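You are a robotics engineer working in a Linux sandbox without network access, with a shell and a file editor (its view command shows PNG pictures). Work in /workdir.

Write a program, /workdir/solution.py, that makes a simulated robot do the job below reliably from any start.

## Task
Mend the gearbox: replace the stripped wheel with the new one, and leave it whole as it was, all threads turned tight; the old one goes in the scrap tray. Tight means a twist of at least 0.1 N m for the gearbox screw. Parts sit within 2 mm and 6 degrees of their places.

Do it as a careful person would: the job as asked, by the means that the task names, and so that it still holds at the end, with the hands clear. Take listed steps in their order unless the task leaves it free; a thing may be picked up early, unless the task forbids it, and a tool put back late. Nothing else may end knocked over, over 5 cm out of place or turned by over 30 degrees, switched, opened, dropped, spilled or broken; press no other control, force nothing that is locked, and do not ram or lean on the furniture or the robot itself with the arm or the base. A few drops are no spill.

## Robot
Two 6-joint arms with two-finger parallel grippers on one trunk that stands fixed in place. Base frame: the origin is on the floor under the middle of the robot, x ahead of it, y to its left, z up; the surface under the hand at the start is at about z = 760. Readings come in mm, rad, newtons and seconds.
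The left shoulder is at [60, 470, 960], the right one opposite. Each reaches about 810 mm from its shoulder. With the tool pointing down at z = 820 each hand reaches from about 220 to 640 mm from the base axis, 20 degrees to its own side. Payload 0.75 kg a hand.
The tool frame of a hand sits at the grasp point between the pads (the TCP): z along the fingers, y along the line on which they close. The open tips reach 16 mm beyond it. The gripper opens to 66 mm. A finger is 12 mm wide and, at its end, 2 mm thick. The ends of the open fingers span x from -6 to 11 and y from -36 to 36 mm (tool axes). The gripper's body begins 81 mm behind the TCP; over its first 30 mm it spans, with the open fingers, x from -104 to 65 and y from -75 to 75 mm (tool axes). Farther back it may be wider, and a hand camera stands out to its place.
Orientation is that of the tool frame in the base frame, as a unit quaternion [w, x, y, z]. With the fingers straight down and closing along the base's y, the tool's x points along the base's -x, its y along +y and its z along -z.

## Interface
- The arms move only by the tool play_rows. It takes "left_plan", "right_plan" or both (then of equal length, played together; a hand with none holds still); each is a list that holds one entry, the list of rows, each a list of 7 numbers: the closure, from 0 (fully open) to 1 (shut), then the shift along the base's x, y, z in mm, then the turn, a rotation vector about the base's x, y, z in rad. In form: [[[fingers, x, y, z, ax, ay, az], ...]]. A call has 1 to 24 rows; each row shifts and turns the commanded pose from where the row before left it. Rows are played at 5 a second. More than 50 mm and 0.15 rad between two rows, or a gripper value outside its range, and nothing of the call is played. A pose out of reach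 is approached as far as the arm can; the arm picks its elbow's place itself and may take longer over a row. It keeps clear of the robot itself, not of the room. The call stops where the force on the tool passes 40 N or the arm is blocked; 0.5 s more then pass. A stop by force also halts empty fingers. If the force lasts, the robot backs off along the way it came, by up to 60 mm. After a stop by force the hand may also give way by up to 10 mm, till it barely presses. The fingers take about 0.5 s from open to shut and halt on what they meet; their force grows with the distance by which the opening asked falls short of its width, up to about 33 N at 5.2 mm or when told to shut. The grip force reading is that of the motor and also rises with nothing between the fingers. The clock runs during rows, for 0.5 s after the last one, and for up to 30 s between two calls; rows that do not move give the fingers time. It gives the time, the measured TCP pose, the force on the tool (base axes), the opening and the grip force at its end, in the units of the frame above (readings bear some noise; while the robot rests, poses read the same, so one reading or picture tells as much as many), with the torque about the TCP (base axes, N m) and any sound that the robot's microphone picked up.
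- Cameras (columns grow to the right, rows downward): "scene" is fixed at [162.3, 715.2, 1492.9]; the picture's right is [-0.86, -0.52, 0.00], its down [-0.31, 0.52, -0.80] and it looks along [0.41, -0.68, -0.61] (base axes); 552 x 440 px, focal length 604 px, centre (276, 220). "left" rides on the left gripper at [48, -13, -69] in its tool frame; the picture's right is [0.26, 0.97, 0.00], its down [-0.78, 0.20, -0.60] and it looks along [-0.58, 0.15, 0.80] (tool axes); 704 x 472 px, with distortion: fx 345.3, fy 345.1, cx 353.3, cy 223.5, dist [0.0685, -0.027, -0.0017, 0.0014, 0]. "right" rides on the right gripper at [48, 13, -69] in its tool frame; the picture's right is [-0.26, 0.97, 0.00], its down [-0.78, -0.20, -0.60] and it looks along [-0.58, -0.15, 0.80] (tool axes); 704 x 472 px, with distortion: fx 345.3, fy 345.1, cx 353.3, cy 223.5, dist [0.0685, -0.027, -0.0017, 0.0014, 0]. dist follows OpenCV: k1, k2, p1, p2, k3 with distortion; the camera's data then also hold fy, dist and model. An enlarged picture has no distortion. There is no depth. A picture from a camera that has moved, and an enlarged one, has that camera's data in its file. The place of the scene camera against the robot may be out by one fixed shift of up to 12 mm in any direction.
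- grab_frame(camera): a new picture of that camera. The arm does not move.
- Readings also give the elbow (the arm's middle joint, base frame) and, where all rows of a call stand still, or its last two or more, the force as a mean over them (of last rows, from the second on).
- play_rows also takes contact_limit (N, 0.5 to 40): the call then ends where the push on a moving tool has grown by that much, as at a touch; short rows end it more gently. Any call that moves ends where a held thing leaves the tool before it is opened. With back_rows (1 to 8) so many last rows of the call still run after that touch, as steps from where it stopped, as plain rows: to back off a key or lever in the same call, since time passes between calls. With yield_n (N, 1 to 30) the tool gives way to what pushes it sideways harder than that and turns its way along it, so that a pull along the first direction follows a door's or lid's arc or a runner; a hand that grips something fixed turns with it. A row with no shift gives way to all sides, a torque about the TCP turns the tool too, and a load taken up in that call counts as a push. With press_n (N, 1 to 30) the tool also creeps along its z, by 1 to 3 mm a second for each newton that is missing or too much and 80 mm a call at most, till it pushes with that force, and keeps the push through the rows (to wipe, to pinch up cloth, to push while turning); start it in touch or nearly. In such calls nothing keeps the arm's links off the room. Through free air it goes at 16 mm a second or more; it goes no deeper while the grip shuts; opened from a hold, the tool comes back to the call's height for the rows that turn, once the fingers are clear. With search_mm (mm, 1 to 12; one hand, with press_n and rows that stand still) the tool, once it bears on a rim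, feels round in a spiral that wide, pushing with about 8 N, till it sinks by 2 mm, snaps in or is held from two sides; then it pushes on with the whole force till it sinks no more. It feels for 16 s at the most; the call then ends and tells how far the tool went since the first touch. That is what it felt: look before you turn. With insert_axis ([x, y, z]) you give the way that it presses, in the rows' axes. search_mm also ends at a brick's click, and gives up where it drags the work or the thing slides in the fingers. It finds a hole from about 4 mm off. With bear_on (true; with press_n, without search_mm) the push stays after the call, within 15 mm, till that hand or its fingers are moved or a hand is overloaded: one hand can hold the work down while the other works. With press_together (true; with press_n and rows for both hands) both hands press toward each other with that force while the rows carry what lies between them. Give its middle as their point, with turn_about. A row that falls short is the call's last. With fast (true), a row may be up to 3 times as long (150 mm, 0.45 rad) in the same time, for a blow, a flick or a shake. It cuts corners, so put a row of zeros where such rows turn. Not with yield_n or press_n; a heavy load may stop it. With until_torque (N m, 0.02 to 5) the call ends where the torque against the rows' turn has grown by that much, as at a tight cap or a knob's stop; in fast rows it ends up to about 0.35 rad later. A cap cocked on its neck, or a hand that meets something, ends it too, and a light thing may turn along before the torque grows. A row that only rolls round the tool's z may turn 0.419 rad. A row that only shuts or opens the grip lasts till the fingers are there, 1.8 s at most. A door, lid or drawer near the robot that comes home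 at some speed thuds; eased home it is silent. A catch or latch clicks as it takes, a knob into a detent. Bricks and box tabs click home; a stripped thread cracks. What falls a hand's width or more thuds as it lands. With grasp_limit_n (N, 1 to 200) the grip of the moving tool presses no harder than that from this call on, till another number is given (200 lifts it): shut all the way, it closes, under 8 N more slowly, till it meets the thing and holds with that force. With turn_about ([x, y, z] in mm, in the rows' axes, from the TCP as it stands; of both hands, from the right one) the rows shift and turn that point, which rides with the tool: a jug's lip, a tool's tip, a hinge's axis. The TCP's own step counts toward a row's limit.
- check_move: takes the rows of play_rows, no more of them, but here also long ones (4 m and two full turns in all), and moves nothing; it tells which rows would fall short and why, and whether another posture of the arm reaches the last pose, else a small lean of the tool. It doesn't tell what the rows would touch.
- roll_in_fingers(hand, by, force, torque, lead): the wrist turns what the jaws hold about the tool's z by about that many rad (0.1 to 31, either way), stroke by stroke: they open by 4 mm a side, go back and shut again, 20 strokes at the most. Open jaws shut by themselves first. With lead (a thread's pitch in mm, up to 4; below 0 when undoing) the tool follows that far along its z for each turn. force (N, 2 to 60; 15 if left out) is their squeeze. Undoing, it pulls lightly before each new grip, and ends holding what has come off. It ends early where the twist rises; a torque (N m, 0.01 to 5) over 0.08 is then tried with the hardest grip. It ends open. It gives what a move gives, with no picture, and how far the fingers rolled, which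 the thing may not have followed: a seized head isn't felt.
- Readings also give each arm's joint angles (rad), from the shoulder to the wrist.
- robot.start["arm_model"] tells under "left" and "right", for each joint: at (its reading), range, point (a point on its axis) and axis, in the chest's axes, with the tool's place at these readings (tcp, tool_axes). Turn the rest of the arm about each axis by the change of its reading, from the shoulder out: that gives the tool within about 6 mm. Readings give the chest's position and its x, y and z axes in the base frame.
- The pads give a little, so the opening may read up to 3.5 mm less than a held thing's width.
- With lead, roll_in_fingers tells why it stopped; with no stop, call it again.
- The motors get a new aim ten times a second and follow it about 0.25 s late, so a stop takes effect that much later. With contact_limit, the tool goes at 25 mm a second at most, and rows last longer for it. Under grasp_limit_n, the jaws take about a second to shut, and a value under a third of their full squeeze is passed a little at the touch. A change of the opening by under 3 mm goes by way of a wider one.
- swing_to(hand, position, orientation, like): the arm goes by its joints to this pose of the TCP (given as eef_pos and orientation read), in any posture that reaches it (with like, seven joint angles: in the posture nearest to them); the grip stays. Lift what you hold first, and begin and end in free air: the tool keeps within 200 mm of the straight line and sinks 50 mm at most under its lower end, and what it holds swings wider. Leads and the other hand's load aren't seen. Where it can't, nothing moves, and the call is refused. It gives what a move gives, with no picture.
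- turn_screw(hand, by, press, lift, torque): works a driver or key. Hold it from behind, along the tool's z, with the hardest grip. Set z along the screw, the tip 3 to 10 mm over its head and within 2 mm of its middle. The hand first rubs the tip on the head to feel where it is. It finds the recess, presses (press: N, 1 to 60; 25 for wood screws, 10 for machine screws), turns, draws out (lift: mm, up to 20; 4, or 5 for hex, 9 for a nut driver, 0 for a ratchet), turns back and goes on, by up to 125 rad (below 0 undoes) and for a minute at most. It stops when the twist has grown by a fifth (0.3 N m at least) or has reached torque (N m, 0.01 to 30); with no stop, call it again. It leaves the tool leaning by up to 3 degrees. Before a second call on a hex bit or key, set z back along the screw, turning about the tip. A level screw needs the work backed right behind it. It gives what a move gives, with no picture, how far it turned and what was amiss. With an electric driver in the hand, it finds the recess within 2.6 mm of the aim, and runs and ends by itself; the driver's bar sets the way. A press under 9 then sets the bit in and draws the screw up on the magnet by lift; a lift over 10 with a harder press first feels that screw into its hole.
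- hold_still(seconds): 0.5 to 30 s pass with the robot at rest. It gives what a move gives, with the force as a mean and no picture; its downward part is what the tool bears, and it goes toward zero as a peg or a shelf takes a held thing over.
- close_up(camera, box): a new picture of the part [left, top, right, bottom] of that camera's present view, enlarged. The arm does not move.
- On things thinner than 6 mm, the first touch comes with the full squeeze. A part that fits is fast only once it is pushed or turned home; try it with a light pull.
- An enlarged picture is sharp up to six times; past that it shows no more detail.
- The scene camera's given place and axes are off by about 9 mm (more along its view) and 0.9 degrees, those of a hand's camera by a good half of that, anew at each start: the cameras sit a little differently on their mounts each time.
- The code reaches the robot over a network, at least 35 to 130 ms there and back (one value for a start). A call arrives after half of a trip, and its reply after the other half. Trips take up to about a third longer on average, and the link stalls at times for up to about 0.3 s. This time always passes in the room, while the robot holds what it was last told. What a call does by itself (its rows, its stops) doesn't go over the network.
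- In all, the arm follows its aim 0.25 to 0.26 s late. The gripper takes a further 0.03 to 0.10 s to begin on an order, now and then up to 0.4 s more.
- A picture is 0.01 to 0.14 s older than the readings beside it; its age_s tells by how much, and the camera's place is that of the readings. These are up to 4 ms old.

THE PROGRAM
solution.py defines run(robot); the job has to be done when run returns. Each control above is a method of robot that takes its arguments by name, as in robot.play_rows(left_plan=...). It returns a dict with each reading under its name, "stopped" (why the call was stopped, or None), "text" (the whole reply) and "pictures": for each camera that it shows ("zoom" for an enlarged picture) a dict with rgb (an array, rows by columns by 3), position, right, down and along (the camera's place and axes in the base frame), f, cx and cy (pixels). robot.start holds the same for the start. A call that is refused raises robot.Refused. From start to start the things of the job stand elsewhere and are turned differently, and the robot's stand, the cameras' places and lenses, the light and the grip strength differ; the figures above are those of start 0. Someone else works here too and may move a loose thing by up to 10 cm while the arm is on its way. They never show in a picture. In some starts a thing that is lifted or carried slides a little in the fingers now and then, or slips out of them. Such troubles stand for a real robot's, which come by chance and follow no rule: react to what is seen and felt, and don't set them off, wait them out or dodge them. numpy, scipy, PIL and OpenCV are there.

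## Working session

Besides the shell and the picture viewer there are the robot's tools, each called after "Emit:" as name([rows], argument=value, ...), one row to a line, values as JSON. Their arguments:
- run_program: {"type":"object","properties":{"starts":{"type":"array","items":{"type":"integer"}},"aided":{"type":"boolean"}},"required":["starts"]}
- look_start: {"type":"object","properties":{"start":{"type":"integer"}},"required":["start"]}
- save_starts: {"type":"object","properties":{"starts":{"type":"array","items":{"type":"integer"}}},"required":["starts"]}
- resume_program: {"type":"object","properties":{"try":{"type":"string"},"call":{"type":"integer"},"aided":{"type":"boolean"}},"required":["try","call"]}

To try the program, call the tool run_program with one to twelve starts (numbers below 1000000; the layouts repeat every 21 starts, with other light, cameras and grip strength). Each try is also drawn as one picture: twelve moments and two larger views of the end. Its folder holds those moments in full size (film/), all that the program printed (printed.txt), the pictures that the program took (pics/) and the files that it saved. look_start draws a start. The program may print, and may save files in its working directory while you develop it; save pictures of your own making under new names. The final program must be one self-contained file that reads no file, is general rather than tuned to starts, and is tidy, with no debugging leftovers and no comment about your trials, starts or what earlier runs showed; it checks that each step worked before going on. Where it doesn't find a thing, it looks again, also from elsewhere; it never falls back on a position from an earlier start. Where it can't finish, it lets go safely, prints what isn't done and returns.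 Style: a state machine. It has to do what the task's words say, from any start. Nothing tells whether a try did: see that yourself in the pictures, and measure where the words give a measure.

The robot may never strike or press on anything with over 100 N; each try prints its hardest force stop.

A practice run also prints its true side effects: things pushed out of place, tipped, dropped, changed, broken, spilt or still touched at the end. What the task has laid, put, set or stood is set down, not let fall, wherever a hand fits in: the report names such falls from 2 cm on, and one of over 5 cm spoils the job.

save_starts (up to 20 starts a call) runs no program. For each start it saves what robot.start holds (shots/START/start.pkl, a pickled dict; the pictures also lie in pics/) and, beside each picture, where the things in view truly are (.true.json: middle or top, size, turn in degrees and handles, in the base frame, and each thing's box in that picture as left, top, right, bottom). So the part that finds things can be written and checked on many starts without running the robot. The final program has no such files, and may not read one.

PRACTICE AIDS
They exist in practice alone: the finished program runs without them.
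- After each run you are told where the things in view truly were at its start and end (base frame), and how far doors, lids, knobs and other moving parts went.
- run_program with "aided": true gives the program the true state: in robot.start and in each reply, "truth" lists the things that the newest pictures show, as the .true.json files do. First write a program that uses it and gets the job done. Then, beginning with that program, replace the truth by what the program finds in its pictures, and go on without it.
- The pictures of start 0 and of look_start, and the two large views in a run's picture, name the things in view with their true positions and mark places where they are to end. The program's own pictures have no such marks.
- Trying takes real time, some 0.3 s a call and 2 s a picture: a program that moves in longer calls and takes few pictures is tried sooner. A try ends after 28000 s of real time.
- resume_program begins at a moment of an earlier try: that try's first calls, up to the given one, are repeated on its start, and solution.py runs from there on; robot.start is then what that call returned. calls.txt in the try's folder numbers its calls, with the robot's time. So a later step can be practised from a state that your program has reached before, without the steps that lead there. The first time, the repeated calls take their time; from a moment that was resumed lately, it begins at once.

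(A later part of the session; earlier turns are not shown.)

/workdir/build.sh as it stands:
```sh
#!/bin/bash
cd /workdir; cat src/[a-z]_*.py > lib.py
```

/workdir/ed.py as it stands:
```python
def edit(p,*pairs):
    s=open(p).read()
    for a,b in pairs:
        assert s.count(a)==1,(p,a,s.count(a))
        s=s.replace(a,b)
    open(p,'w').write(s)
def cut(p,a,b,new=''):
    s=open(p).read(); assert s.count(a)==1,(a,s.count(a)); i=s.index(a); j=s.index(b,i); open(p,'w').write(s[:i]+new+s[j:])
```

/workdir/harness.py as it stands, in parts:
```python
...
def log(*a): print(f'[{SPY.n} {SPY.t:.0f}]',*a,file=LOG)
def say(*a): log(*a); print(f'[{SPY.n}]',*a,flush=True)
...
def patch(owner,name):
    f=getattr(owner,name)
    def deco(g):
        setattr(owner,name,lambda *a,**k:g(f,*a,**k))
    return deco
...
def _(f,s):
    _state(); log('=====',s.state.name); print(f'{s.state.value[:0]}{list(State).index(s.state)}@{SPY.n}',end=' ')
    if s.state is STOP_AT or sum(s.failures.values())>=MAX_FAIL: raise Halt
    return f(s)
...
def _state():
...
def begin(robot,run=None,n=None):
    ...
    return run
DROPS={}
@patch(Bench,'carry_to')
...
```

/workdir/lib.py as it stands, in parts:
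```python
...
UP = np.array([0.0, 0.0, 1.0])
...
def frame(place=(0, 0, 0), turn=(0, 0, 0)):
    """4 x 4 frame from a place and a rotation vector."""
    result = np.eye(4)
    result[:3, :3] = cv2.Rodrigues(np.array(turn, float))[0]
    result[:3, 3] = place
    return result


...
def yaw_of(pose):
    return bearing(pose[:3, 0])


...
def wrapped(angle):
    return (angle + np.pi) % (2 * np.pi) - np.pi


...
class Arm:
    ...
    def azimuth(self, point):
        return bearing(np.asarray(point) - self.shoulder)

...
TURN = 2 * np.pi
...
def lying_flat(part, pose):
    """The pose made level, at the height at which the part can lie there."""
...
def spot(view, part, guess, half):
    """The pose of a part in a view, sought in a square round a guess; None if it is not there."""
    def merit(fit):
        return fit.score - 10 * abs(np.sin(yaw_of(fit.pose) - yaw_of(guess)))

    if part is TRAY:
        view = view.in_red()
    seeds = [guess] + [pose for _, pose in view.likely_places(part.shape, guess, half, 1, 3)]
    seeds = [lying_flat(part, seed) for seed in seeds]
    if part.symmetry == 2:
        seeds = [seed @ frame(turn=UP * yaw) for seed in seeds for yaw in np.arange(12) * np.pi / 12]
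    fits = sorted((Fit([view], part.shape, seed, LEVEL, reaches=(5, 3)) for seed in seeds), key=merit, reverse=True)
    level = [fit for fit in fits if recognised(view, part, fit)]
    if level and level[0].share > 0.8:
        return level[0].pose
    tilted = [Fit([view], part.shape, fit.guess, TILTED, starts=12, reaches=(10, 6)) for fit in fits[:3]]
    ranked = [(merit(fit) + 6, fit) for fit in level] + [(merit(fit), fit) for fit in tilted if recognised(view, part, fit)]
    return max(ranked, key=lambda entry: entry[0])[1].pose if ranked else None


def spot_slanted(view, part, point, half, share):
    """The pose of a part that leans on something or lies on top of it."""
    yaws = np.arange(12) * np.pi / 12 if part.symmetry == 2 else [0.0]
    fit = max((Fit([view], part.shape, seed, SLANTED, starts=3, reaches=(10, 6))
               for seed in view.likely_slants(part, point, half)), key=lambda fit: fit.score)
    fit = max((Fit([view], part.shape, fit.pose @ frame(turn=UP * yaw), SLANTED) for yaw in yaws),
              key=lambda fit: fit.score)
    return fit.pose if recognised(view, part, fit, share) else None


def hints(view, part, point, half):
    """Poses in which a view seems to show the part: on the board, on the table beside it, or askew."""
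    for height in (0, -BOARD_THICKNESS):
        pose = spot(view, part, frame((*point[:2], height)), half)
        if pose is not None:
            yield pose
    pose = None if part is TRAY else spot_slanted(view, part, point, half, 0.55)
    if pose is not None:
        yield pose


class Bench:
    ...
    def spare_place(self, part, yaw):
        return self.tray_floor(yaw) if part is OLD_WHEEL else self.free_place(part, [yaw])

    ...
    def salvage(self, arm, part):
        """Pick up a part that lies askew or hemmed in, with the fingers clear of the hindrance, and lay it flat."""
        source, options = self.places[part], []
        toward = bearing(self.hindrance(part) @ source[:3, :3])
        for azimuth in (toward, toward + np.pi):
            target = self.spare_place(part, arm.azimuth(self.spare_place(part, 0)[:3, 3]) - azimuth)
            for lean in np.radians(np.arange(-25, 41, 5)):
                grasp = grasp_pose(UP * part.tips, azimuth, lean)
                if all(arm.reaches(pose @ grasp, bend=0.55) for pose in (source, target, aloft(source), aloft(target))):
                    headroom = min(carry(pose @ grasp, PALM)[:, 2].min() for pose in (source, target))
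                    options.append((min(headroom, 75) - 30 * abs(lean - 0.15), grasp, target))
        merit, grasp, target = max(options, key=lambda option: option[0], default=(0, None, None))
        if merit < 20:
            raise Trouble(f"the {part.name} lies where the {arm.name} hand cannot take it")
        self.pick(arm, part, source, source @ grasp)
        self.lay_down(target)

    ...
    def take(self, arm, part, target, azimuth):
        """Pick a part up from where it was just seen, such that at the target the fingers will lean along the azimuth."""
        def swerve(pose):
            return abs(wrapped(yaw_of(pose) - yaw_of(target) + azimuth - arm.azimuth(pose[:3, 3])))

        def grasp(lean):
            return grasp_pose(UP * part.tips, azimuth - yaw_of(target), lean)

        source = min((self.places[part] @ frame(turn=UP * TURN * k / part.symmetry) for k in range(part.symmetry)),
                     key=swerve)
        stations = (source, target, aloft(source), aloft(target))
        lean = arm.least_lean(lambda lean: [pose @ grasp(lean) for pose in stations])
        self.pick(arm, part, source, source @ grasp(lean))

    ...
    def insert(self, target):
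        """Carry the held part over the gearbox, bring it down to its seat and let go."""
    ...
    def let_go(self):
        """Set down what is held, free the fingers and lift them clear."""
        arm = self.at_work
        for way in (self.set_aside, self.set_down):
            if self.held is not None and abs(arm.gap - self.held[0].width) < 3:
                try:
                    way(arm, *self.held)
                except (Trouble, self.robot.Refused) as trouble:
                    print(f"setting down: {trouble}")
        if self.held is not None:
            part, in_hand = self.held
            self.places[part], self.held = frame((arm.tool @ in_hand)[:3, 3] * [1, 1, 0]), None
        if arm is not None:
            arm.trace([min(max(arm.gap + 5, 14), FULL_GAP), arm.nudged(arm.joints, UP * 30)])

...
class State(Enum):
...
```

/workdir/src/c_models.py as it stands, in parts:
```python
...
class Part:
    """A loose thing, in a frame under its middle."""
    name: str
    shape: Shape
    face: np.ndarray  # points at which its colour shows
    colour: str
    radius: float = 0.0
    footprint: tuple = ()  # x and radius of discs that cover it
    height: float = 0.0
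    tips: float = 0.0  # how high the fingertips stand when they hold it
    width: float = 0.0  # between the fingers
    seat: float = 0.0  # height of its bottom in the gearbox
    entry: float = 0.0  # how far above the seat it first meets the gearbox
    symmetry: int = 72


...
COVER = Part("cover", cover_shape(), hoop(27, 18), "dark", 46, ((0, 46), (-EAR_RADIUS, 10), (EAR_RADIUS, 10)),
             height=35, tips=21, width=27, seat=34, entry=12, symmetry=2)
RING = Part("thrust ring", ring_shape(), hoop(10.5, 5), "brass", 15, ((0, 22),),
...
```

```bash
cd /workdir; python3 - <<'E'
from ed import *
edit('src/c_models.py',("    symmetry: int = 72\n","    round: bool = True  # whether its yaw is of no account\n"),("symmetry=2","round=False"))
edit('src/f_job.py',
("    if part.symmetry == 2:\n","    if not part.round:\n"),
("yaws = np.arange(12) * np.pi / 12 if part.symmetry == 2 else [0.0]","yaws = [0.0] if part.round else np.arange(12) * np.pi / 12"),
("""            if pose is not None:
                self.places[part] = pose
                return pose
""","""            if pose is not None:
                if part is COVER and pose[:3, 0] @ self.places[part][:3, 0] < 0:
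                    pose = pose @ frame(turn=UP * np.pi)  # both ears look alike; it keeps the way round that it had
                self.places[part] = pose
                return pose
"""),
("""            target = self.spare_place(part, arm.azimuth(self.spare_place(part, 0)[:3, 3]) - azimuth)
""","""            target = self.spare_place(part, yaw_of(self.gearbox))
            if part.round:
                target = frame(target[:3, 3], UP * (arm.azimuth(target[:3, 3]) - azimuth))
"""),
("""        def swerve(pose):
            return abs(wrapped(yaw_of(pose) - yaw_of(target) + azimuth - arm.azimuth(pose[:3, 3])))

""",""),
("""        source = min((self.places[part] @ frame(turn=UP * TURN * k / part.symmetry) for k in range(part.symmetry)),
                     key=swerve)
""","""        source = self.places[part]
        if part.round:
            source = source @ frame(turn=UP * (arm.azimuth(source[:3, 3]) - azimuth + yaw_of(target) - yaw_of(source)))
"""),
("""            self.places[part], self.held = frame((arm.tool @ in_hand)[:3, 3] * [1, 1, 0]), None
""","""            self.places[part], self.held = lying_flat(part, arm.tool @ in_hand), None
"""))
edit('harness.py',("DROPS={}","""LOOKS=[0]
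@patch(Bench,'find')
def _(f,s,*a): LOOKS[0]=0; return f(s,*a)
@patch(Bench,'look_at')
def _(f,s,*a,**k):
    LOOKS[0]+=1
    if LOOKS[0]>MAX_LOOKS: say('too many looks'); raise Halt
    return f(s,*a,**k)
MAX_LOOKS=99
DROPS={}"""),("    _state(); log('====='","    LOOKS[0]=0; _state(); log('====='"))
E
./build.sh; cat > dev_chaos.py <<'E'
import sys,os; sys.path.insert(0,'/workdir')
import harness
from lib import State
N=None
PLAN={65:{},69:{'new wheel':[.72]},
 50:{'cover':[.12,N,N,.62],'thrust ring':[.25,N,N,.6]},
 51:{'cover':[.3,N,N,.8],'new wheel':[.85]},
 52:{'thrust ring':[.12,N,N,.72],'new wheel':[.78]},
 54:{'cover':[.5],'stripped wheel':[.12],'new wheel':[.93]},
 56:{'thrust ring':[.4],'stripped wheel':[.22],'new wheel':[.68]},
 57:{'stripped wheel':[.35],'thrust ring':[N,.9],'cover':[N,.9]},
 58:{'thrust ring':[.52],'stripped wheel':[.48],'cover':[N,.4]},
 63:{'stripped wheel':[.6],'thrust ring':[N,.8],'cover':[N,.7]},
 64:{'cover':[.2],'stripped wheel':[.72],'new wheel':[.6]},
 67:{'cover':[.4],'stripped wheel':[.86],'thrust ring':[N,.55]}}
@harness.guarded
def run(robot):
    n=int(os.getcwd().split('start')[-1]); harness.DROPS=PLAN[n]; harness.MAX_LOOKS=16; harness.MAX_FAIL=9
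    if n not in (65,69): harness.STOP_AT=State.DO_UP_SCREWS
    harness.begin(robot).run()
E
cp dev_chaos.py solution.py; python3 -c "import lib"
```

```text
(no output)
```

Emit:
run_program(starts=[65,69,50,51,52,54,56,57,58,63,64,67], aided=true)

```text
start 65: the program ran to its end; ended at 349 s after 155 calls; force stops 0; side effects: none; picture: runs/047_start65/film.png
truly, at the start (base frame, mm): wheel middle [447.0, 164.0, 786.0], turned 82.0 degrees; gearbox cover middle [455.0, -60.0, 824.0], turned -125.0 degrees; gearbox screw middle [487.0, -15.0, 812.0], turned -90.0 degrees; gearbox screw middle [424.0, -105.0, 812.0], turned -90.0 degrees; scrap top [550.0, -330.0, 776.0], turned -90.0 degrees; yellow stubby screwdriver middle [425.0, -311.0, 820.0], turned 96.0 degrees; gearbox kit board middle [495.0, -80.0, 784.0], turned -90.0 degrees; spare wiper motor middle [473.0, -119.0, 802.0], turned -90.0 degrees; scrap tray middle [550.0, -330.0, 785.0], turned -90.0 degrees; red motor switch middle [688.0, -311.0, 878.0], turned to 12.0 degrees (shut -12.0, open 12.0); black switch box middle [688.0, -310.0, 865.0], turned -90.0 degrees
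truly, at the end (base frame, mm): wheel middle [447.0, 164.0, 786.0], turned 82.0 degrees; gearbox cover middle [455.0, -60.0, 824.0], turned -125.0 degrees; gearbox screw middle [487.0, -15.0, 812.0], turned -90.0 degrees; gearbox screw middle [424.0, -105.0, 812.0], turned -90.0 degrees; scrap top [550.0, -330.0, 776.0], turned -90.0 degrees; yellow stubby screwdriver middle [425.0, -311.0, 820.0], turned 96.0 degrees; scrap tray middle [550.0, -330.0, 785.0], turned -90.0 degrees; spare wiper motor middle [473.0, -119.0, 802.0], turned -90.0 degrees; red motor switch middle [688.0, -311.0, 878.0], turned to 12.0 degrees (shut -12.0, open 12.0); black switch box middle [688.0, -310.0, 865.0], turned -90.0 degrees; gearbox kit board middle [495.0, -80.0, 784.0], turned -90.0 degrees; red supply lead middle [700.0, -450.0, 861.0]
truly, parts that move: red motor switch turns from -12 (shut) to 12 (open) degrees: 12 at the start, 12 to 12 on the way, 12 at the end; yellow pointer turns from 0 (shut) to 140 (open) degrees: 97 at the start, 97 to 97 on the way, 97 at the end
0@0 [14] find the gearbox: the right camera does not make out the board and the fingers
0@15 [37] find the gearbox: the right camera does not make out the board and the fingers
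0@38 [60] find the gearbox: the right camera does not make out the board and the fingers
0@61 [83] find the gearbox: the right camera does not make out the board and the fingers
0@84 [106] find the gearbox: the right camera does not make out the board and the fingers
0@107 [129] find the gearbox: the right camera does not make out the board and the fingers
0@130 [152] find the gearbox: the right camera does not make out the board and the fingers
[153] Not done: find the gearbox; undo the screws; take off the cover; take off the thrust ring; put the stripped wheel in the scrap tray; fit the new wheel; fit the thrust ring; fit the cover; turn the screws tight; take the hands away
[155] END t 349 cpu 149

start 69: the program ran to its end; ended at 1190 s after 719 calls; force stops 0; side effects: none; picture: runs/047_start69/film.png
truly, at the start (base frame, mm): wheel middle [448.0, 145.0, 786.0], turned -11.0 degrees; gearbox cover middle [455.0, -60.0, 824.0], turned -125.0 degrees; gearbox screw middle [487.0, -15.0, 812.0], turned -90.0 degrees; gearbox screw middle [424.0, -105.0, 812.0], turned -90.0 degrees; scrap top [550.0, -330.0, 776.0], turned -90.0 degrees; yellow stubby screwdriver middle [425.0, -311.0, 820.0], turned 96.0 degrees; scrap tray middle [550.0, -330.0, 785.0], turned -90.0 degrees; red motor switch middle [688.0, -310.0, 878.0], turned to 12.0 degrees (shut -12.0, open 12.0); spare wiper motor middle [473.0, -119.0, 802.0], turned -90.0 degrees; black switch box middle [688.0, -310.0, 865.0], turned -90.0 degrees; gearbox kit board middle [495.0, -80.0, 784.0], turned -90.0 degrees; red supply lead middle [700.0, -450.0, 861.0]; red battery lead middle [743.0, -150.0, 880.0]; black battery lead middle [801.0, -327.0, 895.0]; yellow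 pointer middle [787.0, -440.0, 901.0], turned to 97.0 degrees (shut 0.0, open 140.0); black test lead middle [719.0, -543.0, 871.0]
truly, at the end (base frame, mm): gearbox cover middle [456.0, -56.0, 824.0], turned -126.0 degrees; gearbox screw middle [487.0, -12.0, 812.0], turned -55.0 degrees; gearbox screw middle [424.0, -101.0, 812.0], turned -171.0 degrees; stripped wheel middle [548.0, -330.0, 790.0], turned -48.0 degrees; scrap top [550.0, -329.0, 776.0], turned -90.0 degrees; yellow stubby screwdriver middle [425.0, -311.0, 820.0], turned 96.0 degrees; scrap tray middle [550.0, -329.0, 785.0], turned -90.0 degrees; spare wiper motor middle [473.0, -116.0, 802.0], turned -90.0 degrees; red motor switch middle [688.0, -310.0, 878.0], turned to 12.0 degrees (shut -12.0, open 12.0); black switch box middle [688.0, -310.0, 865.0], turned -90.0 degrees; gearbox kit board middle [496.0, -79.0, 784.0], turned -90.0 degrees; red supply lead middle [700.0, -450.0, 861.0]
truly, parts that move: red motor switch turns from -12 (shut) to 12 (open) degrees: 12 at the start, 12 to 12 on the way, 12 at the end; yellow pointer turns from 0 (shut) to 140 (open) degrees: 97 at the start, 97 to 97 on the way, 97 at the end
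0@0 1@33 2@191 3@222 4@245 5@276 drop new wheel (-2.9,59.8,71.6) [295] fit the new wheel: the new wheel has left the fingers
5@296 6@348 7@372 8@398 9@716 [719] The gearbox is mended.
[719] END t 1190 cpu 117

start 50: the program ran to its end; ended at 691 s after 436 calls; force stops 0; side effects: none; picture: runs/047_start50/film.png
truly, at the start (base frame, mm): wheel middle [503.0, 286.0, 786.0], turned -73.0 degrees; gearbox cover middle [405.0, 90.0, 824.0], turned -125.0 degrees; gearbox screw middle [437.0, 135.0, 812.0], turned -90.0 degrees; gearbox screw middle [374.0, 45.0, 812.0], turned -90.0 degrees; scrap top [500.0, -180.0, 776.0], turned -90.0 degrees; yellow stubby screwdriver middle [374.0, -161.0, 820.0], turned 95.0 degrees; spare wiper motor middle [423.0, 31.0, 802.0], turned -90.0 degrees; scrap tray middle [500.0, -180.0, 785.0], turned -90.0 degrees; gearbox kit board middle [445.0, 70.0, 784.0], turned -90.0 degrees; red motor switch middle [638.0, -160.0, 878.0], turned to 12.0 degrees (shut -12.0, open 12.0); black switch box middle [638.0, -160.0, 865.0], turned -90.0 degrees; red battery lead middle [693.0, 0.0, 880.0]; red supply lead middle [650.0, -300.0, 861.0]; red crocodile clip middle [759.0, -28.0, 963.0], turned -85.0 degrees; black battery lead middle [751.0, -177.0, 895.0]
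truly, at the end (base frame, mm): wheel middle [404.0, 90.0, 800.0], turned -100.0 degrees; brass thrust ring middle [404.0, 90.0, 817.0], turned 162.0 degrees; gearbox cover middle [405.0, 89.0, 824.0], turned -124.0 degrees; gearbox screw middle [435.0, 135.0, 818.0], turned 90.0 degrees; gearbox screw middle [373.0, 45.0, 818.0], turned 7.0 degrees; stripped wheel middle [501.0, -182.0, 790.0], turned -60.0 degrees; scrap top [500.0, -180.0, 776.0], turned -90.0 degrees; spare wiper motor middle [423.0, 31.0, 802.0], turned -89.0 degrees; gearbox kit board middle [445.0, 70.0, 784.0], turned -90.0 degrees; yellow stubby screwdriver middle [375.0, -162.0, 820.0], turned 96.0 degrees; red battery lead middle [693.0, 0.0, 880.0]; scrap tray middle [500.0, -180.0, 785.0], turned -90.0 degrees; red motor switch middle [638.0, -160.0, 878.0], turned to 12.0 degrees (shut -12.0, open 12.0); black switch box middle [638.0, -160.0, 865.0], turned -90.0 degrees; red supply lead middle [650.0, -300.0, 861.0]; red crocodile clip middle [759.0, -28.0, 963.0], turned -85.0 degrees
truly, parts that move: red motor switch turns from -12 (shut) to 12 (open) degrees: 12 at the start, 12 to 12 on the way, 12 at the end; yellow pointer turns from 0 (shut) to 140 (open) degrees: 97 at the start, 97 to 97 on the way, 97 at the end
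0@0 1@33 2@223 drop cover (-5.2,13.3,75.9) [244] take off the cover: the cover has left the fingers
2@245 3@269 [280] take off the thrust ring: the thrust ring has left the fingers
3@281 drop thrust ring (13.7,23.7,75.1) [296] take off the thrust ring: the thrust ring has left the fingers
3@297 4@322 5@352 6@383 7@407 8@436 [436] END t 690 cpu 104

start 51: the program ran to its end; ended at 729 s after 443 calls; force stops 0; side effects: none; picture: runs/047_start51/film.png
truly, at the start (base frame, mm): wheel middle [492.0, 333.0, 786.0], turned 55.0 degrees; gearbox cover middle [405.0, 40.0, 824.0], turned -125.0 degrees; gearbox screw middle [437.0, 85.0, 812.0], turned -90.0 degrees; gearbox screw middle [374.0, -5.0, 812.0], turned -90.0 degrees; scrap top [500.0, -230.0, 776.0], turned -90.0 degrees; yellow stubby screwdriver middle [375.0, -211.0, 820.0], turned 96.0 degrees; spare wiper motor middle [423.0, -19.0, 802.0], turned -90.0 degrees; gearbox kit board middle [445.0, 20.0, 784.0], turned -90.0 degrees; scrap tray middle [500.0, -230.0, 785.0], turned -90.0 degrees; red motor switch middle [638.0, -211.0, 878.0], turned to 12.0 degrees (shut -12.0, open 12.0); black switch box middle [638.0, -210.0, 865.0], turned -90.0 degrees; red battery lead middle [693.0, -50.0, 880.0]
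truly, at the end (base frame, mm): wheel middle [406.0, 41.0, 800.0], turned 24.0 degrees; brass thrust ring middle [406.0, 41.0, 817.0], turned -104.0 degrees; gearbox cover middle [406.0, 40.0, 824.0], turned -125.0 degrees; gearbox screw middle [438.0, 86.0, 818.0], turned -102.0 degrees; stripped wheel middle [499.0, -230.0, 790.0], turned -59.0 degrees; scrap top [500.0, -230.0, 776.0], turned -90.0 degrees; spare wiper motor middle [424.0, -18.0, 802.0], turned -90.0 degrees; gearbox kit board middle [445.0, 20.0, 784.0], turned -90.0 degrees; yellow stubby screwdriver middle [375.0, -211.0, 820.0], turned 96.0 degrees; red battery lead middle [693.0, -50.0, 880.0]; scrap tray middle [500.0, -230.0, 785.0], turned -90.0 degrees; red motor switch middle [638.0, -211.0, 878.0], turned to 12.0 degrees (shut -12.0, open 12.0); black switch box middle [638.0, -210.0, 865.0], turned -90.0 degrees; red supply lead middle [650.0, -350.0, 861.0]; red crocodile clip middle [759.0, -78.0, 963.0], turned -85.0 degrees; gearbox leaflet middle [702.0, 321.0, 893.0], turned -91.0 degrees
truly, parts that move: red motor switch turns from -12 (shut) to 12 (open) degrees: 12 at the start, 12 to 12 on the way, 12 at the end; yellow pointer turns from 0 (shut) to 140 (open) degrees: 97 at the start, 97 to 97 on the way, 97 at the end
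0@0 1@33 2@227 drop cover (-9.0,37.7,76.8) [250] take off the cover: the cover has left the fingers
2@251 3@279 4@302 5@332 drop new wheel (11.6,44.6,73.7) [351] fit the new wheel: the new wheel has left the fingers
5@352 6@386 7@412 8@443 [443] END t 729 cpu 110

start 52: the program ran to its end; ended at 780 s after 461 calls; force stops 0; side effects: none; picture: runs/047_start52/film.png
truly, at the start (base frame, mm): wheel middle [580.0, 304.0, 786.0], turned 177.0 degrees; gearbox cover middle [455.0, 90.0, 824.0], turned -125.0 degrees; gearbox screw middle [487.0, 135.0, 812.0], turned -90.0 degrees; gearbox screw middle [424.0, 45.0, 812.0], turned -90.0 degrees; scrap top [550.0, -180.0, 776.0], turned -90.0 degrees; yellow stubby screwdriver middle [425.0, -161.0, 820.0], turned 96.0 degrees; spare wiper motor middle [473.0, 31.0, 802.0], turned -90.0 degrees; gearbox kit board middle [495.0, 70.0, 784.0], turned -90.0 degrees; scrap tray middle [550.0, -180.0, 785.0], turned -90.0 degrees; red motor switch middle [688.0, -161.0, 878.0], turned to 12.0 degrees (shut -12.0, open 12.0); black switch box middle [688.0, -160.0, 865.0], turned -90.0 degrees; red battery lead middle [743.0, 0.0, 880.0]; red supply lead middle [700.0, -300.0, 861.0]
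truly, at the end (base frame, mm): wheel middle [454.0, 89.0, 800.0], turned 150.0 degrees; brass thrust ring middle [454.0, 88.0, 817.0], turned -73.0 degrees; gearbox cover middle [454.0, 88.0, 824.0], turned -125.0 degrees; gearbox screw middle [486.0, 134.0, 818.0], turned -51.0 degrees; gearbox screw middle [423.0, 43.0, 818.0], turned 45.0 degrees; stripped wheel middle [546.0, -181.0, 790.0], turned -56.0 degrees; scrap top [550.0, -180.0, 776.0], turned -90.0 degrees; spare wiper motor middle [473.0, 29.0, 802.0], turned -90.0 degrees; gearbox kit board middle [495.0, 70.0, 784.0], turned -90.0 degrees; yellow stubby screwdriver middle [425.0, -162.0, 820.0], turned 96.0 degrees; red battery lead middle [743.0, 0.0, 880.0]; scrap tray middle [550.0, -180.0, 785.0], turned -90.0 degrees; red motor switch middle [688.0, -161.0, 878.0], turned to 12.0 degrees (shut -12.0, open 12.0); black switch box middle [688.0, -160.0, 865.0], turned -90.0 degrees; red crocodile clip middle [809.0, -28.0, 963.0], turned -85.0 degrees; lead battery middle [843.0, -31.0, 908.0], turned -85.0 degrees
truly, parts that move: red motor switch turns from -12 (shut) to 12 (open) degrees: 12 at the start, 12 to 12 on the way, 12 at the end
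0@0 1@33 2@232 3@261 drop thrust ring (6.8,10.4,74.1) [276] take off the thrust ring: the thrust ring has left the fingers
3@277 [287] take off the thrust ring: the left hand does not get down to its place
3@288 [295] take off the thrust ring: the left hand does not get down to its place
3@296 4@319 5@351 drop new wheel (23.4,44.2,75.4) [370] fit the new wheel: the new wheel has left the fingers
5@371 6@405 7@433 8@461 [461] END t 780 cpu 116

start 54: the program ran to its end; ended at 802 s after 485 calls; force stops 0; side effects: none; picture: runs/047_start54/film.png
truly, at the start (base frame, mm): wheel middle [322.0, 283.0, 786.0], turned 146.0 degrees; gearbox cover middle [355.0, 90.0, 824.0], turned -125.0 degrees; gearbox screw middle [387.0, 135.0, 812.0], turned -90.0 degrees; gearbox screw middle [324.0, 45.0, 812.0], turned -90.0 degrees; scrap top [450.0, -180.0, 776.0], turned -90.0 degrees; yellow stubby screwdriver middle [325.0, -161.0, 820.0], turned 96.0 degrees; spare wiper motor middle [373.0, 31.0, 802.0], turned -90.0 degrees; scrap tray middle [450.0, -180.0, 785.0], turned -90.0 degrees; red motor switch middle [588.0, -161.0, 878.0], turned to 12.0 degrees (shut -12.0, open 12.0); black switch box middle [588.0, -160.0, 865.0], turned -90.0 degrees; gearbox kit board middle [395.0, 70.0, 784.0], turned -90.0 degrees; red battery lead middle [643.0, 0.0, 880.0]; red supply lead middle [600.0, -300.0, 861.0]; red crocodile clip middle [709.0, -28.0, 963.0], turned -85.0 degrees; black battery lead middle [701.0, -177.0, 895.0]; loose-ended white wire middle [704.0, -224.0, 880.0]
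truly, at the end (base frame, mm): wheel middle [355.0, 92.0, 800.0], turned 126.0 degrees; brass thrust ring middle [355.0, 91.0, 817.0], turned -91.0 degrees; gearbox cover middle [355.0, 91.0, 824.0], turned -125.0 degrees; gearbox screw middle [387.0, 136.0, 818.0], turned 111.0 degrees; stripped wheel middle [447.0, -183.0, 790.0], turned -108.0 degrees; scrap top [450.0, -180.0, 776.0], turned -90.0 degrees; spare wiper motor middle [373.0, 32.0, 802.0], turned -90.0 degrees; gearbox kit board middle [395.0, 70.0, 784.0], turned -90.0 degrees; yellow stubby screwdriver middle [325.0, -162.0, 820.0], turned 96.0 degrees; red battery lead middle [643.0, 0.0, 880.0]; scrap tray middle [450.0, -180.0, 785.0], turned -90.0 degrees; red supply lead middle [600.0, -300.0, 861.0]; black test lead middle [619.0, -394.0, 871.0]; red motor switch middle [588.0, -161.0, 878.0], turned to 12.0 degrees (shut -12.0, open 12.0); black switch box middle [588.0, -160.0, 865.0], turned -90.0 degrees; black crocodile clip middle [667.0, -345.0, 886.0], turned -90.0 degrees
truly, parts that move: red motor switch turns from -12 (shut) to 12 (open) degrees: 12 at the start, 12 to 12 on the way, 12 at the end; yellow pointer turns from 0 (shut) to 140 (open) degrees: 97 at the start, 97 to 97 on the way, 97 at the end
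0@0 1@33 2@242 drop cover (18.5,66.7,75.1) [263] take off the cover: the cover has left the fingers
2@264 3@292 4@314 drop stripped wheel (15.1,-34.9,72.0) [334] put the stripped wheel in the scrap tray: the stripped wheel has left the fingers
4@335 [354] put the stripped wheel in the scrap tray: the right hand does not get down to its place
4@364 5@392 [407] fit the new wheel: the left arm was stopped: stopped (left hand): the held thing left the tool; the commanded pose is now the measured one
5@408 6@436 7@459 8@485 [485] END t 802 cpu 118

start 56: the program ran to its end; ended at 883 s after 490 calls; force stops 0; side effects: none; picture: runs/047_start56/film.png
truly, at the start (base frame, mm): wheel middle [599.0, 168.0, 786.0], turned 65.0 degrees; gearbox cover middle [455.0, 90.0, 824.0], turned -125.0 degrees; gearbox screw middle [487.0, 135.0, 812.0], turned -90.0 degrees; gearbox screw middle [424.0, 45.0, 812.0], turned -90.0 degrees; scrap top [550.0, -180.0, 776.0], turned -90.0 degrees; yellow stubby screwdriver middle [425.0, -161.0, 820.0], turned 96.0 degrees; spare wiper motor middle [473.0, 31.0, 802.0], turned -90.0 degrees; scrap tray middle [550.0, -180.0, 785.0], turned -90.0 degrees; gearbox kit board middle [495.0, 70.0, 784.0], turned -90.0 degrees; red motor switch middle [688.0, -160.0, 878.0], turned to 12.0 degrees (shut -12.0, open 12.0); black switch box middle [688.0, -160.0, 865.0], turned -90.0 degrees; red supply lead middle [700.0, -300.0, 861.0]; red battery lead middle [743.0, 0.0, 880.0]
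truly, at the end (base frame, mm): wheel middle [529.0, 108.0, 805.0], turned 53.0 degrees; brass thrust ring middle [509.0, 189.0, 774.0], turned 144.0 degrees; gearbox cover middle [419.0, 220.0, 789.0], turned -125.0 degrees; gearbox screw middle [388.0, 174.0, 779.0], turned -45.0 degrees; stripped wheel middle [546.0, -182.0, 790.0], turned 175.0 degrees; scrap top [550.0, -180.0, 776.0], turned -90.0 degrees; yellow stubby screwdriver middle [425.0, -162.0, 820.0], turned 96.0 degrees; scrap tray middle [550.0, -180.0, 785.0], turned -90.0 degrees; red supply lead middle [700.0, -300.0, 861.0]; gearbox kit board middle [495.0, 70.0, 784.0], turned -90.0 degrees; spare wiper motor middle [473.0, 31.0, 802.0], turned -89.0 degrees; black test lead middle [719.0, -393.0, 871.0]
truly, parts that move: red motor switch turns from -12 (shut) to 12 (open) degrees: 12 at the start, 12 to 12 on the way, 12 at the end; yellow pointer turns from 0 (shut) to 140 (open) degrees: 97 at the start, 97 to 97 on the way, 97 at the end
0@0 1@33 2@231 3@259 drop thrust ring (19.3,40.6,74.7) [274] take off the thrust ring: the thrust ring has left the fingers
3@275 4@299 drop stripped wheel (25.0,-63.9,68.8) [320] put the stripped wheel in the scrap tray: the stripped wheel has left the fingers
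4@321 5@372 drop new wheel (45.2,20.4,70.3) [391] fit the new wheel: the new wheel has left the fingers
5@392 [447] fit the new wheel: the new wheel lies where the left hand cannot take it
5@448 [455] fit the new wheel: the new wheel lies where the left hand cannot take it
5@456 [463] fit the new wheel: the new wheel lies where the left hand cannot take it
5@464 [471] fit the new wheel: the new wheel lies where the left hand cannot take it
5@472 [479] fit the new wheel: the new wheel lies where the left hand cannot take it
5@480 [487] fit the new wheel: the new wheel lies where the left hand cannot take it
[488] Not done: fit the new wheel; fit the thrust ring; fit the cover; turn the screws tight; take the hands away
[490] END t 883 cpu 197

start 57: the program ran to its end; ended at 837 s after 525 calls; force stops 0; side effects: none; picture: runs/047_start57/film.png
truly, at the start (base frame, mm): wheel middle [496.0, 402.0, 783.0], turned 144.0 degrees; gearbox cover middle [405.0, 90.0, 824.0], turned -125.0 degrees; gearbox screw middle [437.0, 135.0, 812.0], turned -90.0 degrees; gearbox screw middle [374.0, 45.0, 812.0], turned -90.0 degrees; scrap top [500.0, -180.0, 776.0], turned -90.0 degrees; yellow stubby screwdriver middle [375.0, -161.0, 820.0], turned 96.0 degrees; spare wiper motor middle [423.0, 31.0, 802.0], turned -90.0 degrees; gearbox kit board middle [445.0, 70.0, 784.0], turned -90.0 degrees; scrap tray middle [500.0, -180.0, 785.0], turned -90.0 degrees; red motor switch middle [638.0, -160.0, 878.0], turned to 12.0 degrees (shut -12.0, open 12.0); black switch box middle [638.0, -160.0, 865.0], turned -90.0 degrees; gearbox leaflet middle [708.0, 358.0, 893.0], turned -88.0 degrees
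truly, at the end (base frame, mm): wheel middle [404.0, 91.0, 800.0], turned 105.0 degrees; brass thrust ring middle [404.0, 91.0, 817.0], turned -52.0 degrees; gearbox cover middle [403.0, 91.0, 824.0], turned -125.0 degrees; gearbox screw middle [435.0, 136.0, 818.0], turned -125.0 degrees; gearbox screw middle [372.0, 46.0, 818.0], turned -113.0 degrees; stripped wheel middle [498.0, -182.0, 790.0], turned -149.0 degrees; scrap top [500.0, -180.0, 776.0], turned -90.0 degrees; spare wiper motor middle [422.0, 32.0, 802.0], turned -90.0 degrees; gearbox kit board middle [445.0, 70.0, 784.0], turned -90.0 degrees; yellow stubby screwdriver middle [375.0, -162.0, 820.0], turned 96.0 degrees; red battery lead middle [693.0, 0.0, 880.0]; scrap tray middle [500.0, -180.0, 785.0], turned -90.0 degrees; red motor switch middle [638.0, -160.0, 878.0], turned to 12.0 degrees (shut -12.0, open 12.0); black switch box middle [638.0, -160.0, 865.0], turned -90.0 degrees; red supply lead middle [650.0, -300.0, 861.0]; red crocodile clip middle [759.0, -28.0, 963.0], turned -85.0 degrees
truly, parts that move: red motor switch turns from -12 (shut) to 12 (open) degrees: 12 at the start, 12 to 12 on the way, 12 at the end
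0@0 1@33 2@255 3@283 4@304 drop stripped wheel (35.6,-98.2,72.1) [323] put the stripped wheel in the scrap tray: the stripped wheel has left the fingers
4@324 5@373 6@404 drop thrust ring (2.0,10.2,73.3) [421] fit the thrust ring: the thrust ring has left the fingers
6@422 [435] fit the thrust ring: the left hand does not get down to its place
6@436 7@482 drop cover (-8.6,17.7,71.8) [499] fit the cover: the cover has left the fingers
7@500 8@525 [525] END t 837 cpu 109

start 58: the program ran to its end; ended at 788 s after 480 calls; force stops 0; side effects: none; picture: runs/047_start58/film.png
truly, at the start (base frame, mm): wheel middle [451.0, 425.0, 786.0], turned -140.0 degrees; gearbox cover middle [405.0, 140.0, 824.0], turned -125.0 degrees; gearbox screw middle [437.0, 185.0, 812.0], turned -90.0 degrees; gearbox screw middle [374.0, 95.0, 812.0], turned -90.0 degrees; scrap top [500.0, -130.0, 776.0], turned -90.0 degrees; yellow stubby screwdriver middle [375.0, -111.0, 820.0], turned 96.0 degrees; spare wiper motor middle [423.0, 81.0, 802.0], turned -90.0 degrees; gearbox kit board middle [445.0, 120.0, 784.0], turned -90.0 degrees; scrap tray middle [500.0, -130.0, 785.0], turned -90.0 degrees; red motor switch middle [638.0, -111.0, 878.0], turned to 12.0 degrees (shut -12.0, open 12.0); black switch box middle [638.0, -110.0, 865.0], turned -90.0 degrees; red battery lead middle [693.0, 50.0, 880.0]; red crocodile clip middle [759.0, 22.0, 963.0], turned -85.0 degrees; red supply lead middle [650.0, -250.0, 861.0]; black battery lead middle [751.0, -127.0, 895.0]
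truly, at the end (base frame, mm): wheel middle [405.0, 141.0, 800.0], turned -177.0 degrees; brass thrust ring middle [406.0, 141.0, 817.0], turned 108.0 degrees; gearbox cover middle [406.0, 141.0, 824.0], turned -125.0 degrees; gearbox screw middle [437.0, 185.0, 818.0], turned 18.0 degrees; gearbox screw middle [374.0, 96.0, 818.0], turned 19.0 degrees; stripped wheel middle [498.0, -132.0, 790.0], turned -62.0 degrees; scrap top [500.0, -130.0, 776.0], turned -90.0 degrees; spare wiper motor middle [423.0, 81.0, 802.0], turned -90.0 degrees; gearbox kit board middle [445.0, 120.0, 784.0], turned -90.0 degrees; red battery lead middle [693.0, 50.0, 880.0]; scrap tray middle [500.0, -130.0, 785.0], turned -90.0 degrees; red motor switch middle [638.0, -111.0, 878.0], turned to 12.0 degrees (shut -12.0, open 12.0); black switch box middle [638.0, -110.0, 865.0], turned -90.0 degrees; red crocodile clip middle [759.0, 22.0, 963.0], turned -85.0 degrees; red supply lead middle [650.0, -250.0, 861.0]; black test lead middle [669.0, -344.0, 871.0]
truly, parts that move: red motor switch turns from -12 (shut) to 12 (open) degrees: 12 at the start, 12 to 12 on the way, 12 at the end; yellow pointer turns from 0 (shut) to 140 (open) degrees: 97 at the start, 97 to 97 on the way, 97 at the end
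0@0 1@32 2@241 3@269 drop thrust ring (27.7,54.8,73.4) [284] take off the thrust ring: the thrust ring has left the fingers
3@285 [302] take off the thrust ring: the left hand does not get down to its place
3@303 4@324 drop stripped wheel (48.2,-132.7,69.4) 5@361 6@393 7@416 drop cover (-21.7,78.6,74.4) [433] fit the cover: the cover has left the fingers
7@434 8@480 [480] END t 788 cpu 105

start 63: the program ran to its end; ended at 782 s after 398 calls; force stops 0; side effects: motor switch was changed; picture: runs/047_start63/film.png
truly, at the start (base frame, mm): wheel middle [479.0, 178.0, 786.0], turned 69.0 degrees; gearbox cover middle [405.0, -10.0, 824.0], turned -125.0 degrees; gearbox screw middle [374.0, -55.0, 812.0], turned -90.0 degrees; scrap top [500.0, -280.0, 776.0], turned -90.0 degrees; yellow stubby screwdriver middle [375.0, -261.0, 820.0], turned 96.0 degrees; spare wiper motor middle [423.0, -69.0, 802.0], turned -90.0 degrees; gearbox kit board middle [445.0, -30.0, 784.0], turned -90.0 degrees; scrap tray middle [500.0, -280.0, 785.0], turned -90.0 degrees; red motor switch middle [638.0, -261.0, 878.0], turned to 12.0 degrees (shut -12.0, open 12.0); black switch box middle [638.0, -260.0, 865.0], turned -90.0 degrees; red battery lead middle [693.0, -100.0, 880.0]; red crocodile clip middle [759.0, -128.0, 963.0], turned -85.0 degrees; red supply lead middle [650.0, -400.0, 861.0]; gearbox leaflet middle [724.0, 256.0, 893.0], turned -91.0 degrees
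truly, at the end (base frame, mm): wheel middle [479.0, 178.0, 786.0], turned 69.0 degrees; brass thrust ring middle [453.0, 89.0, 774.0], turned -92.0 degrees; gearbox cover middle [368.0, 120.0, 789.0], turned -125.0 degrees; gearbox screw middle [400.0, 165.0, 779.0], turned 2.0 degrees; gearbox screw middle [338.0, 74.0, 779.0], turned -161.0 degrees; stripped wheel middle [495.0, -181.0, 810.0], turned -110.0 degrees; scrap top [500.0, -282.0, 776.0], turned -89.0 degrees; yellow stubby screwdriver middle [375.0, -261.0, 820.0], turned 96.0 degrees; scrap tray middle [500.0, -282.0, 785.0], turned -89.0 degrees; spare wiper motor middle [423.0, -68.0, 802.0], turned -90.0 degrees; red motor switch middle [653.0, -257.0, 878.0], turned to -12.0 degrees (shut -12.0, open 12.0); red supply lead middle [655.0, -397.0, 861.0]; black switch box middle [653.0, -257.0, 865.0], turned -94.0 degrees; black test lead middle [669.0, -493.0, 871.0]; gearbox kit board middle [445.0, -30.0, 784.0], turned -90.0 degrees
truly, parts that move: red motor switch turns from -12 (shut) to 12 (open) degrees: 12 at the start, -12 to 12 on the way, -12 at the end; yellow pointer turns from 0 (shut) to 140 (open) degrees: 97 at the start, 97 to 97 on the way, 97 at the end
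0@0 1@33 2@214 3@246 4@268 drop stripped wheel (58.5,-165.3,71.8) [288] put the stripped wheel in the scrap tray: the stripped wheel has left the fingers
4@289 [339] put the stripped wheel in the scrap tray: the right hand does not get down to its place
4@340 [350] put the stripped wheel in the scrap tray: the right hand does not get down to its place
4@351 [361] put the stripped wheel in the scrap tray: the right hand does not get down to its place
4@362 [372] put the stripped wheel in the scrap tray: the right hand does not get down to its place
4@373 [383] put the stripped wheel in the scrap tray: the right hand does not get down to its place
4@384 [394] put the stripped wheel in the scrap tray: the right hand does not get down to its place
[395] Not done: put the stripped wheel in the scrap tray; fit the new wheel; fit the thrust ring; fit the cover; turn the screws tight; take the hands away
[398] END t 782 cpu 177

start 64: the program ran to its end; ended at 867 s after 524 calls; force stops 0; side effects: gb screw1 on the floor; picture: runs/047_start64/film.png
truly, at the start (base frame, mm): wheel middle [407.0, 101.0, 786.0], turned 125.0 degrees; gearbox cover middle [405.0, -60.0, 824.0], turned -125.0 degrees; gearbox screw middle [374.0, -105.0, 812.0], turned -90.0 degrees; scrap top [500.0, -330.0, 776.0], turned -90.0 degrees; gearbox kit board middle [445.0, -80.0, 784.0], turned -90.0 degrees; yellow stubby screwdriver middle [375.0, -311.0, 820.0], turned 96.0 degrees; spare wiper motor middle [423.0, -119.0, 802.0], turned -90.0 degrees; scrap tray middle [500.0, -330.0, 785.0], turned -90.0 degrees; red motor switch middle [638.0, -311.0, 878.0], turned to 12.0 degrees (shut -12.0, open 12.0); black switch box middle [638.0, -310.0, 865.0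], turned -90.0 degrees; red battery lead middle [693.0, -150.0, 880.0]; gearbox leaflet middle [743.0, 229.0, 893.0], turned -85.0 degrees
truly, at the end (base frame, mm): wheel middle [405.0, -58.0, 800.0], turned -65.0 degrees; brass thrust ring middle [405.0, -58.0, 817.0], turned -86.0 degrees; gearbox cover middle [406.0, -58.0, 824.0], turned -125.0 degrees; gearbox screw middle [437.0, -13.0, 818.0], turned 162.0 degrees; stripped wheel middle [497.0, -330.0, 790.0], turned 4.0 degrees; scrap top [500.0, -330.0, 776.0], turned -90.0 degrees; spare wiper motor middle [423.0, -118.0, 802.0], turned -90.0 degrees; gearbox kit board middle [445.0, -80.0, 784.0], turned -90.0 degrees; yellow stubby screwdriver middle [375.0, -311.0, 820.0], turned 96.0 degrees; red battery lead middle [693.0, -150.0, 880.0]; scrap tray middle [500.0, -330.0, 785.0], turned -90.0 degrees; red motor switch middle [638.0, -311.0, 878.0], turned to 12.0 degrees (shut -12.0, open 12.0); black switch box middle [638.0, -310.0, 865.0], turned -90.0 degrees; red crocodile clip middle [758.0, -178.0, 963.0], turned -85.0 degrees; red supply lead middle [650.0, -450.0, 861.0]; lead battery middle [793.0, -181.0, 908.0], turned -85.0 degrees
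truly, parts that move: red motor switch turns from -12 (shut) to 12 (open) degrees: 12 at the start, 12 to 12 on the way, 12 at the end; yellow pointer turns from 0 (shut) to 140 (open) degrees: 97 at the start, 97 to 97 on the way, 97 at the end
0@0 1@33 2@195 drop cover (-8.0,52.1,73.1) [218] take off the cover: the cover has left the fingers
2@219 3@247 4@268 drop stripped wheel (67.7,-195.2,76.4) [287] put the stripped wheel in the scrap tray: the stripped wheel has left the fingers
4@288 5@319 drop new wheel (-0.9,65.9,73.7) [338] fit the new wheel: the new wheel has left the fingers
5@339 [420] fit the new wheel: the new wheel does not go down to its place
5@430 6@461 [473] fit the thrust ring: the left arm was stopped: stopped in row 7 (left hand): the held thing left the tool; the commanded pose is now the measured one
6@474 7@498 8@524 [524] END t 867 cpu 136

start 67: the program ran to its end; ended at 833 s after 484 calls; force stops 0; side effects: none; picture: runs/047_start67/film.png
truly, at the start (base frame, mm): wheel middle [480.0, 292.0, 786.0], turned 99.0 degrees; gearbox cover middle [355.0, 40.0, 824.0], turned -125.0 degrees; gearbox screw middle [387.0, 85.0, 812.0], turned -90.0 degrees; gearbox screw middle [324.0, -5.0, 812.0], turned -90.0 degrees; scrap top [450.0, -230.0, 776.0], turned -90.0 degrees; yellow stubby screwdriver middle [325.0, -211.0, 820.0], turned 96.0 degrees; spare wiper motor middle [373.0, -19.0, 802.0], turned -90.0 degrees; gearbox kit board middle [395.0, 20.0, 784.0], turned -90.0 degrees; scrap tray middle [450.0, -230.0, 785.0], turned -90.0 degrees; red motor switch middle [588.0, -211.0, 878.0], turned to 12.0 degrees (shut -12.0, open 12.0); black switch box middle [588.0, -210.0, 865.0], turned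 -90.0 degrees; gearbox leaflet middle [660.0, 303.0, 893.0], turned -92.0 degrees; red battery lead middle [643.0, -50.0, 880.0]; red supply lead middle [600.0, -350.0, 861.0]; red crocodile clip middle [709.0, -78.0, 963.0], turned -85.0 degrees; black battery lead middle [701.0, -227.0, 895.0]
truly, at the end (base frame, mm): wheel middle [355.0, 40.0, 800.0], turned 70.0 degrees; brass thrust ring middle [365.0, 65.0, 807.0], turned -112.0 degrees; gearbox cover middle [318.0, 171.0, 789.0], turned -125.0 degrees; gearbox screw middle [349.0, 217.0, 779.0], turned -101.0 degrees; gearbox screw middle [287.0, 127.0, 779.0], turned -133.0 degrees; stripped wheel middle [450.0, -231.0, 790.0], turned -65.0 degrees; scrap top [450.0, -230.0, 776.0], turned -90.0 degrees; yellow stubby screwdriver middle [325.0, -211.0, 820.0], turned 96.0 degrees; scrap tray middle [450.0, -230.0, 785.0], turned -90.0 degrees; red supply lead middle [600.0, -350.0, 861.0]; red motor switch middle [588.0, -211.0, 878.0], turned to 12.0 degrees (shut -12.0, open 12.0); black switch box middle [588.0, -210.0, 865.0], turned -90.0 degrees; black test lead middle [619.0, -444.0, 871.0]; black crocodile clip middle [667.0, -395.0, 886.0], turned -90.0 degrees; yellow pointer middle [687.0, -340.0, 901.0], turned to 97.0 degrees (shut 0.0, open 140.0); spare wiper motor middle [373.0, -19.0, 802.0], turned -90.0 degrees
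truly, parts that move: red motor switch turns from -12 (shut) to 12 (open) degrees: 12 at the start, 12 to 12 on the way, 12 at the end; yellow pointer turns from 0 (shut) to 140 (open) degrees: 97 at the start, 97 to 97 on the way, 97 at the end
0@0 1@33 2@206 drop cover (-13.4,53.4,71.8) [228] take off the cover: the cover has left the fingers
2@229 3@257 4@279 drop stripped wheel (83.1,-234.3,73.1) [299] put the stripped wheel in the scrap tray: the stripped wheel has left the fingers
4@300 5@347 6@378 drop thrust ring (20.9,44.7,73.3) [395] fit the thrust ring: the thrust ring has left the fingers
6@396 [422] fit the thrust ring: the left hand does not get down to its place
6@423 [433] fit the thrust ring: the left hand does not get down to its place
6@434 [444] fit the thrust ring: the left hand does not get down to its place
6@445 [455] fit the thrust ring: the left hand does not get down to its place
6@456 [466] fit the thrust ring: the left hand does not get down to its place
6@467 [481] fit the thrust ring: the left arm was stopped: stopped in row 6 (left hand): the held thing left the tool; the commanded pose is now the measured one
[482] Not done: fit the thrust ring; fit the cover; turn the screws tight; take the hands away
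[484] END t 833 cpu 147
```

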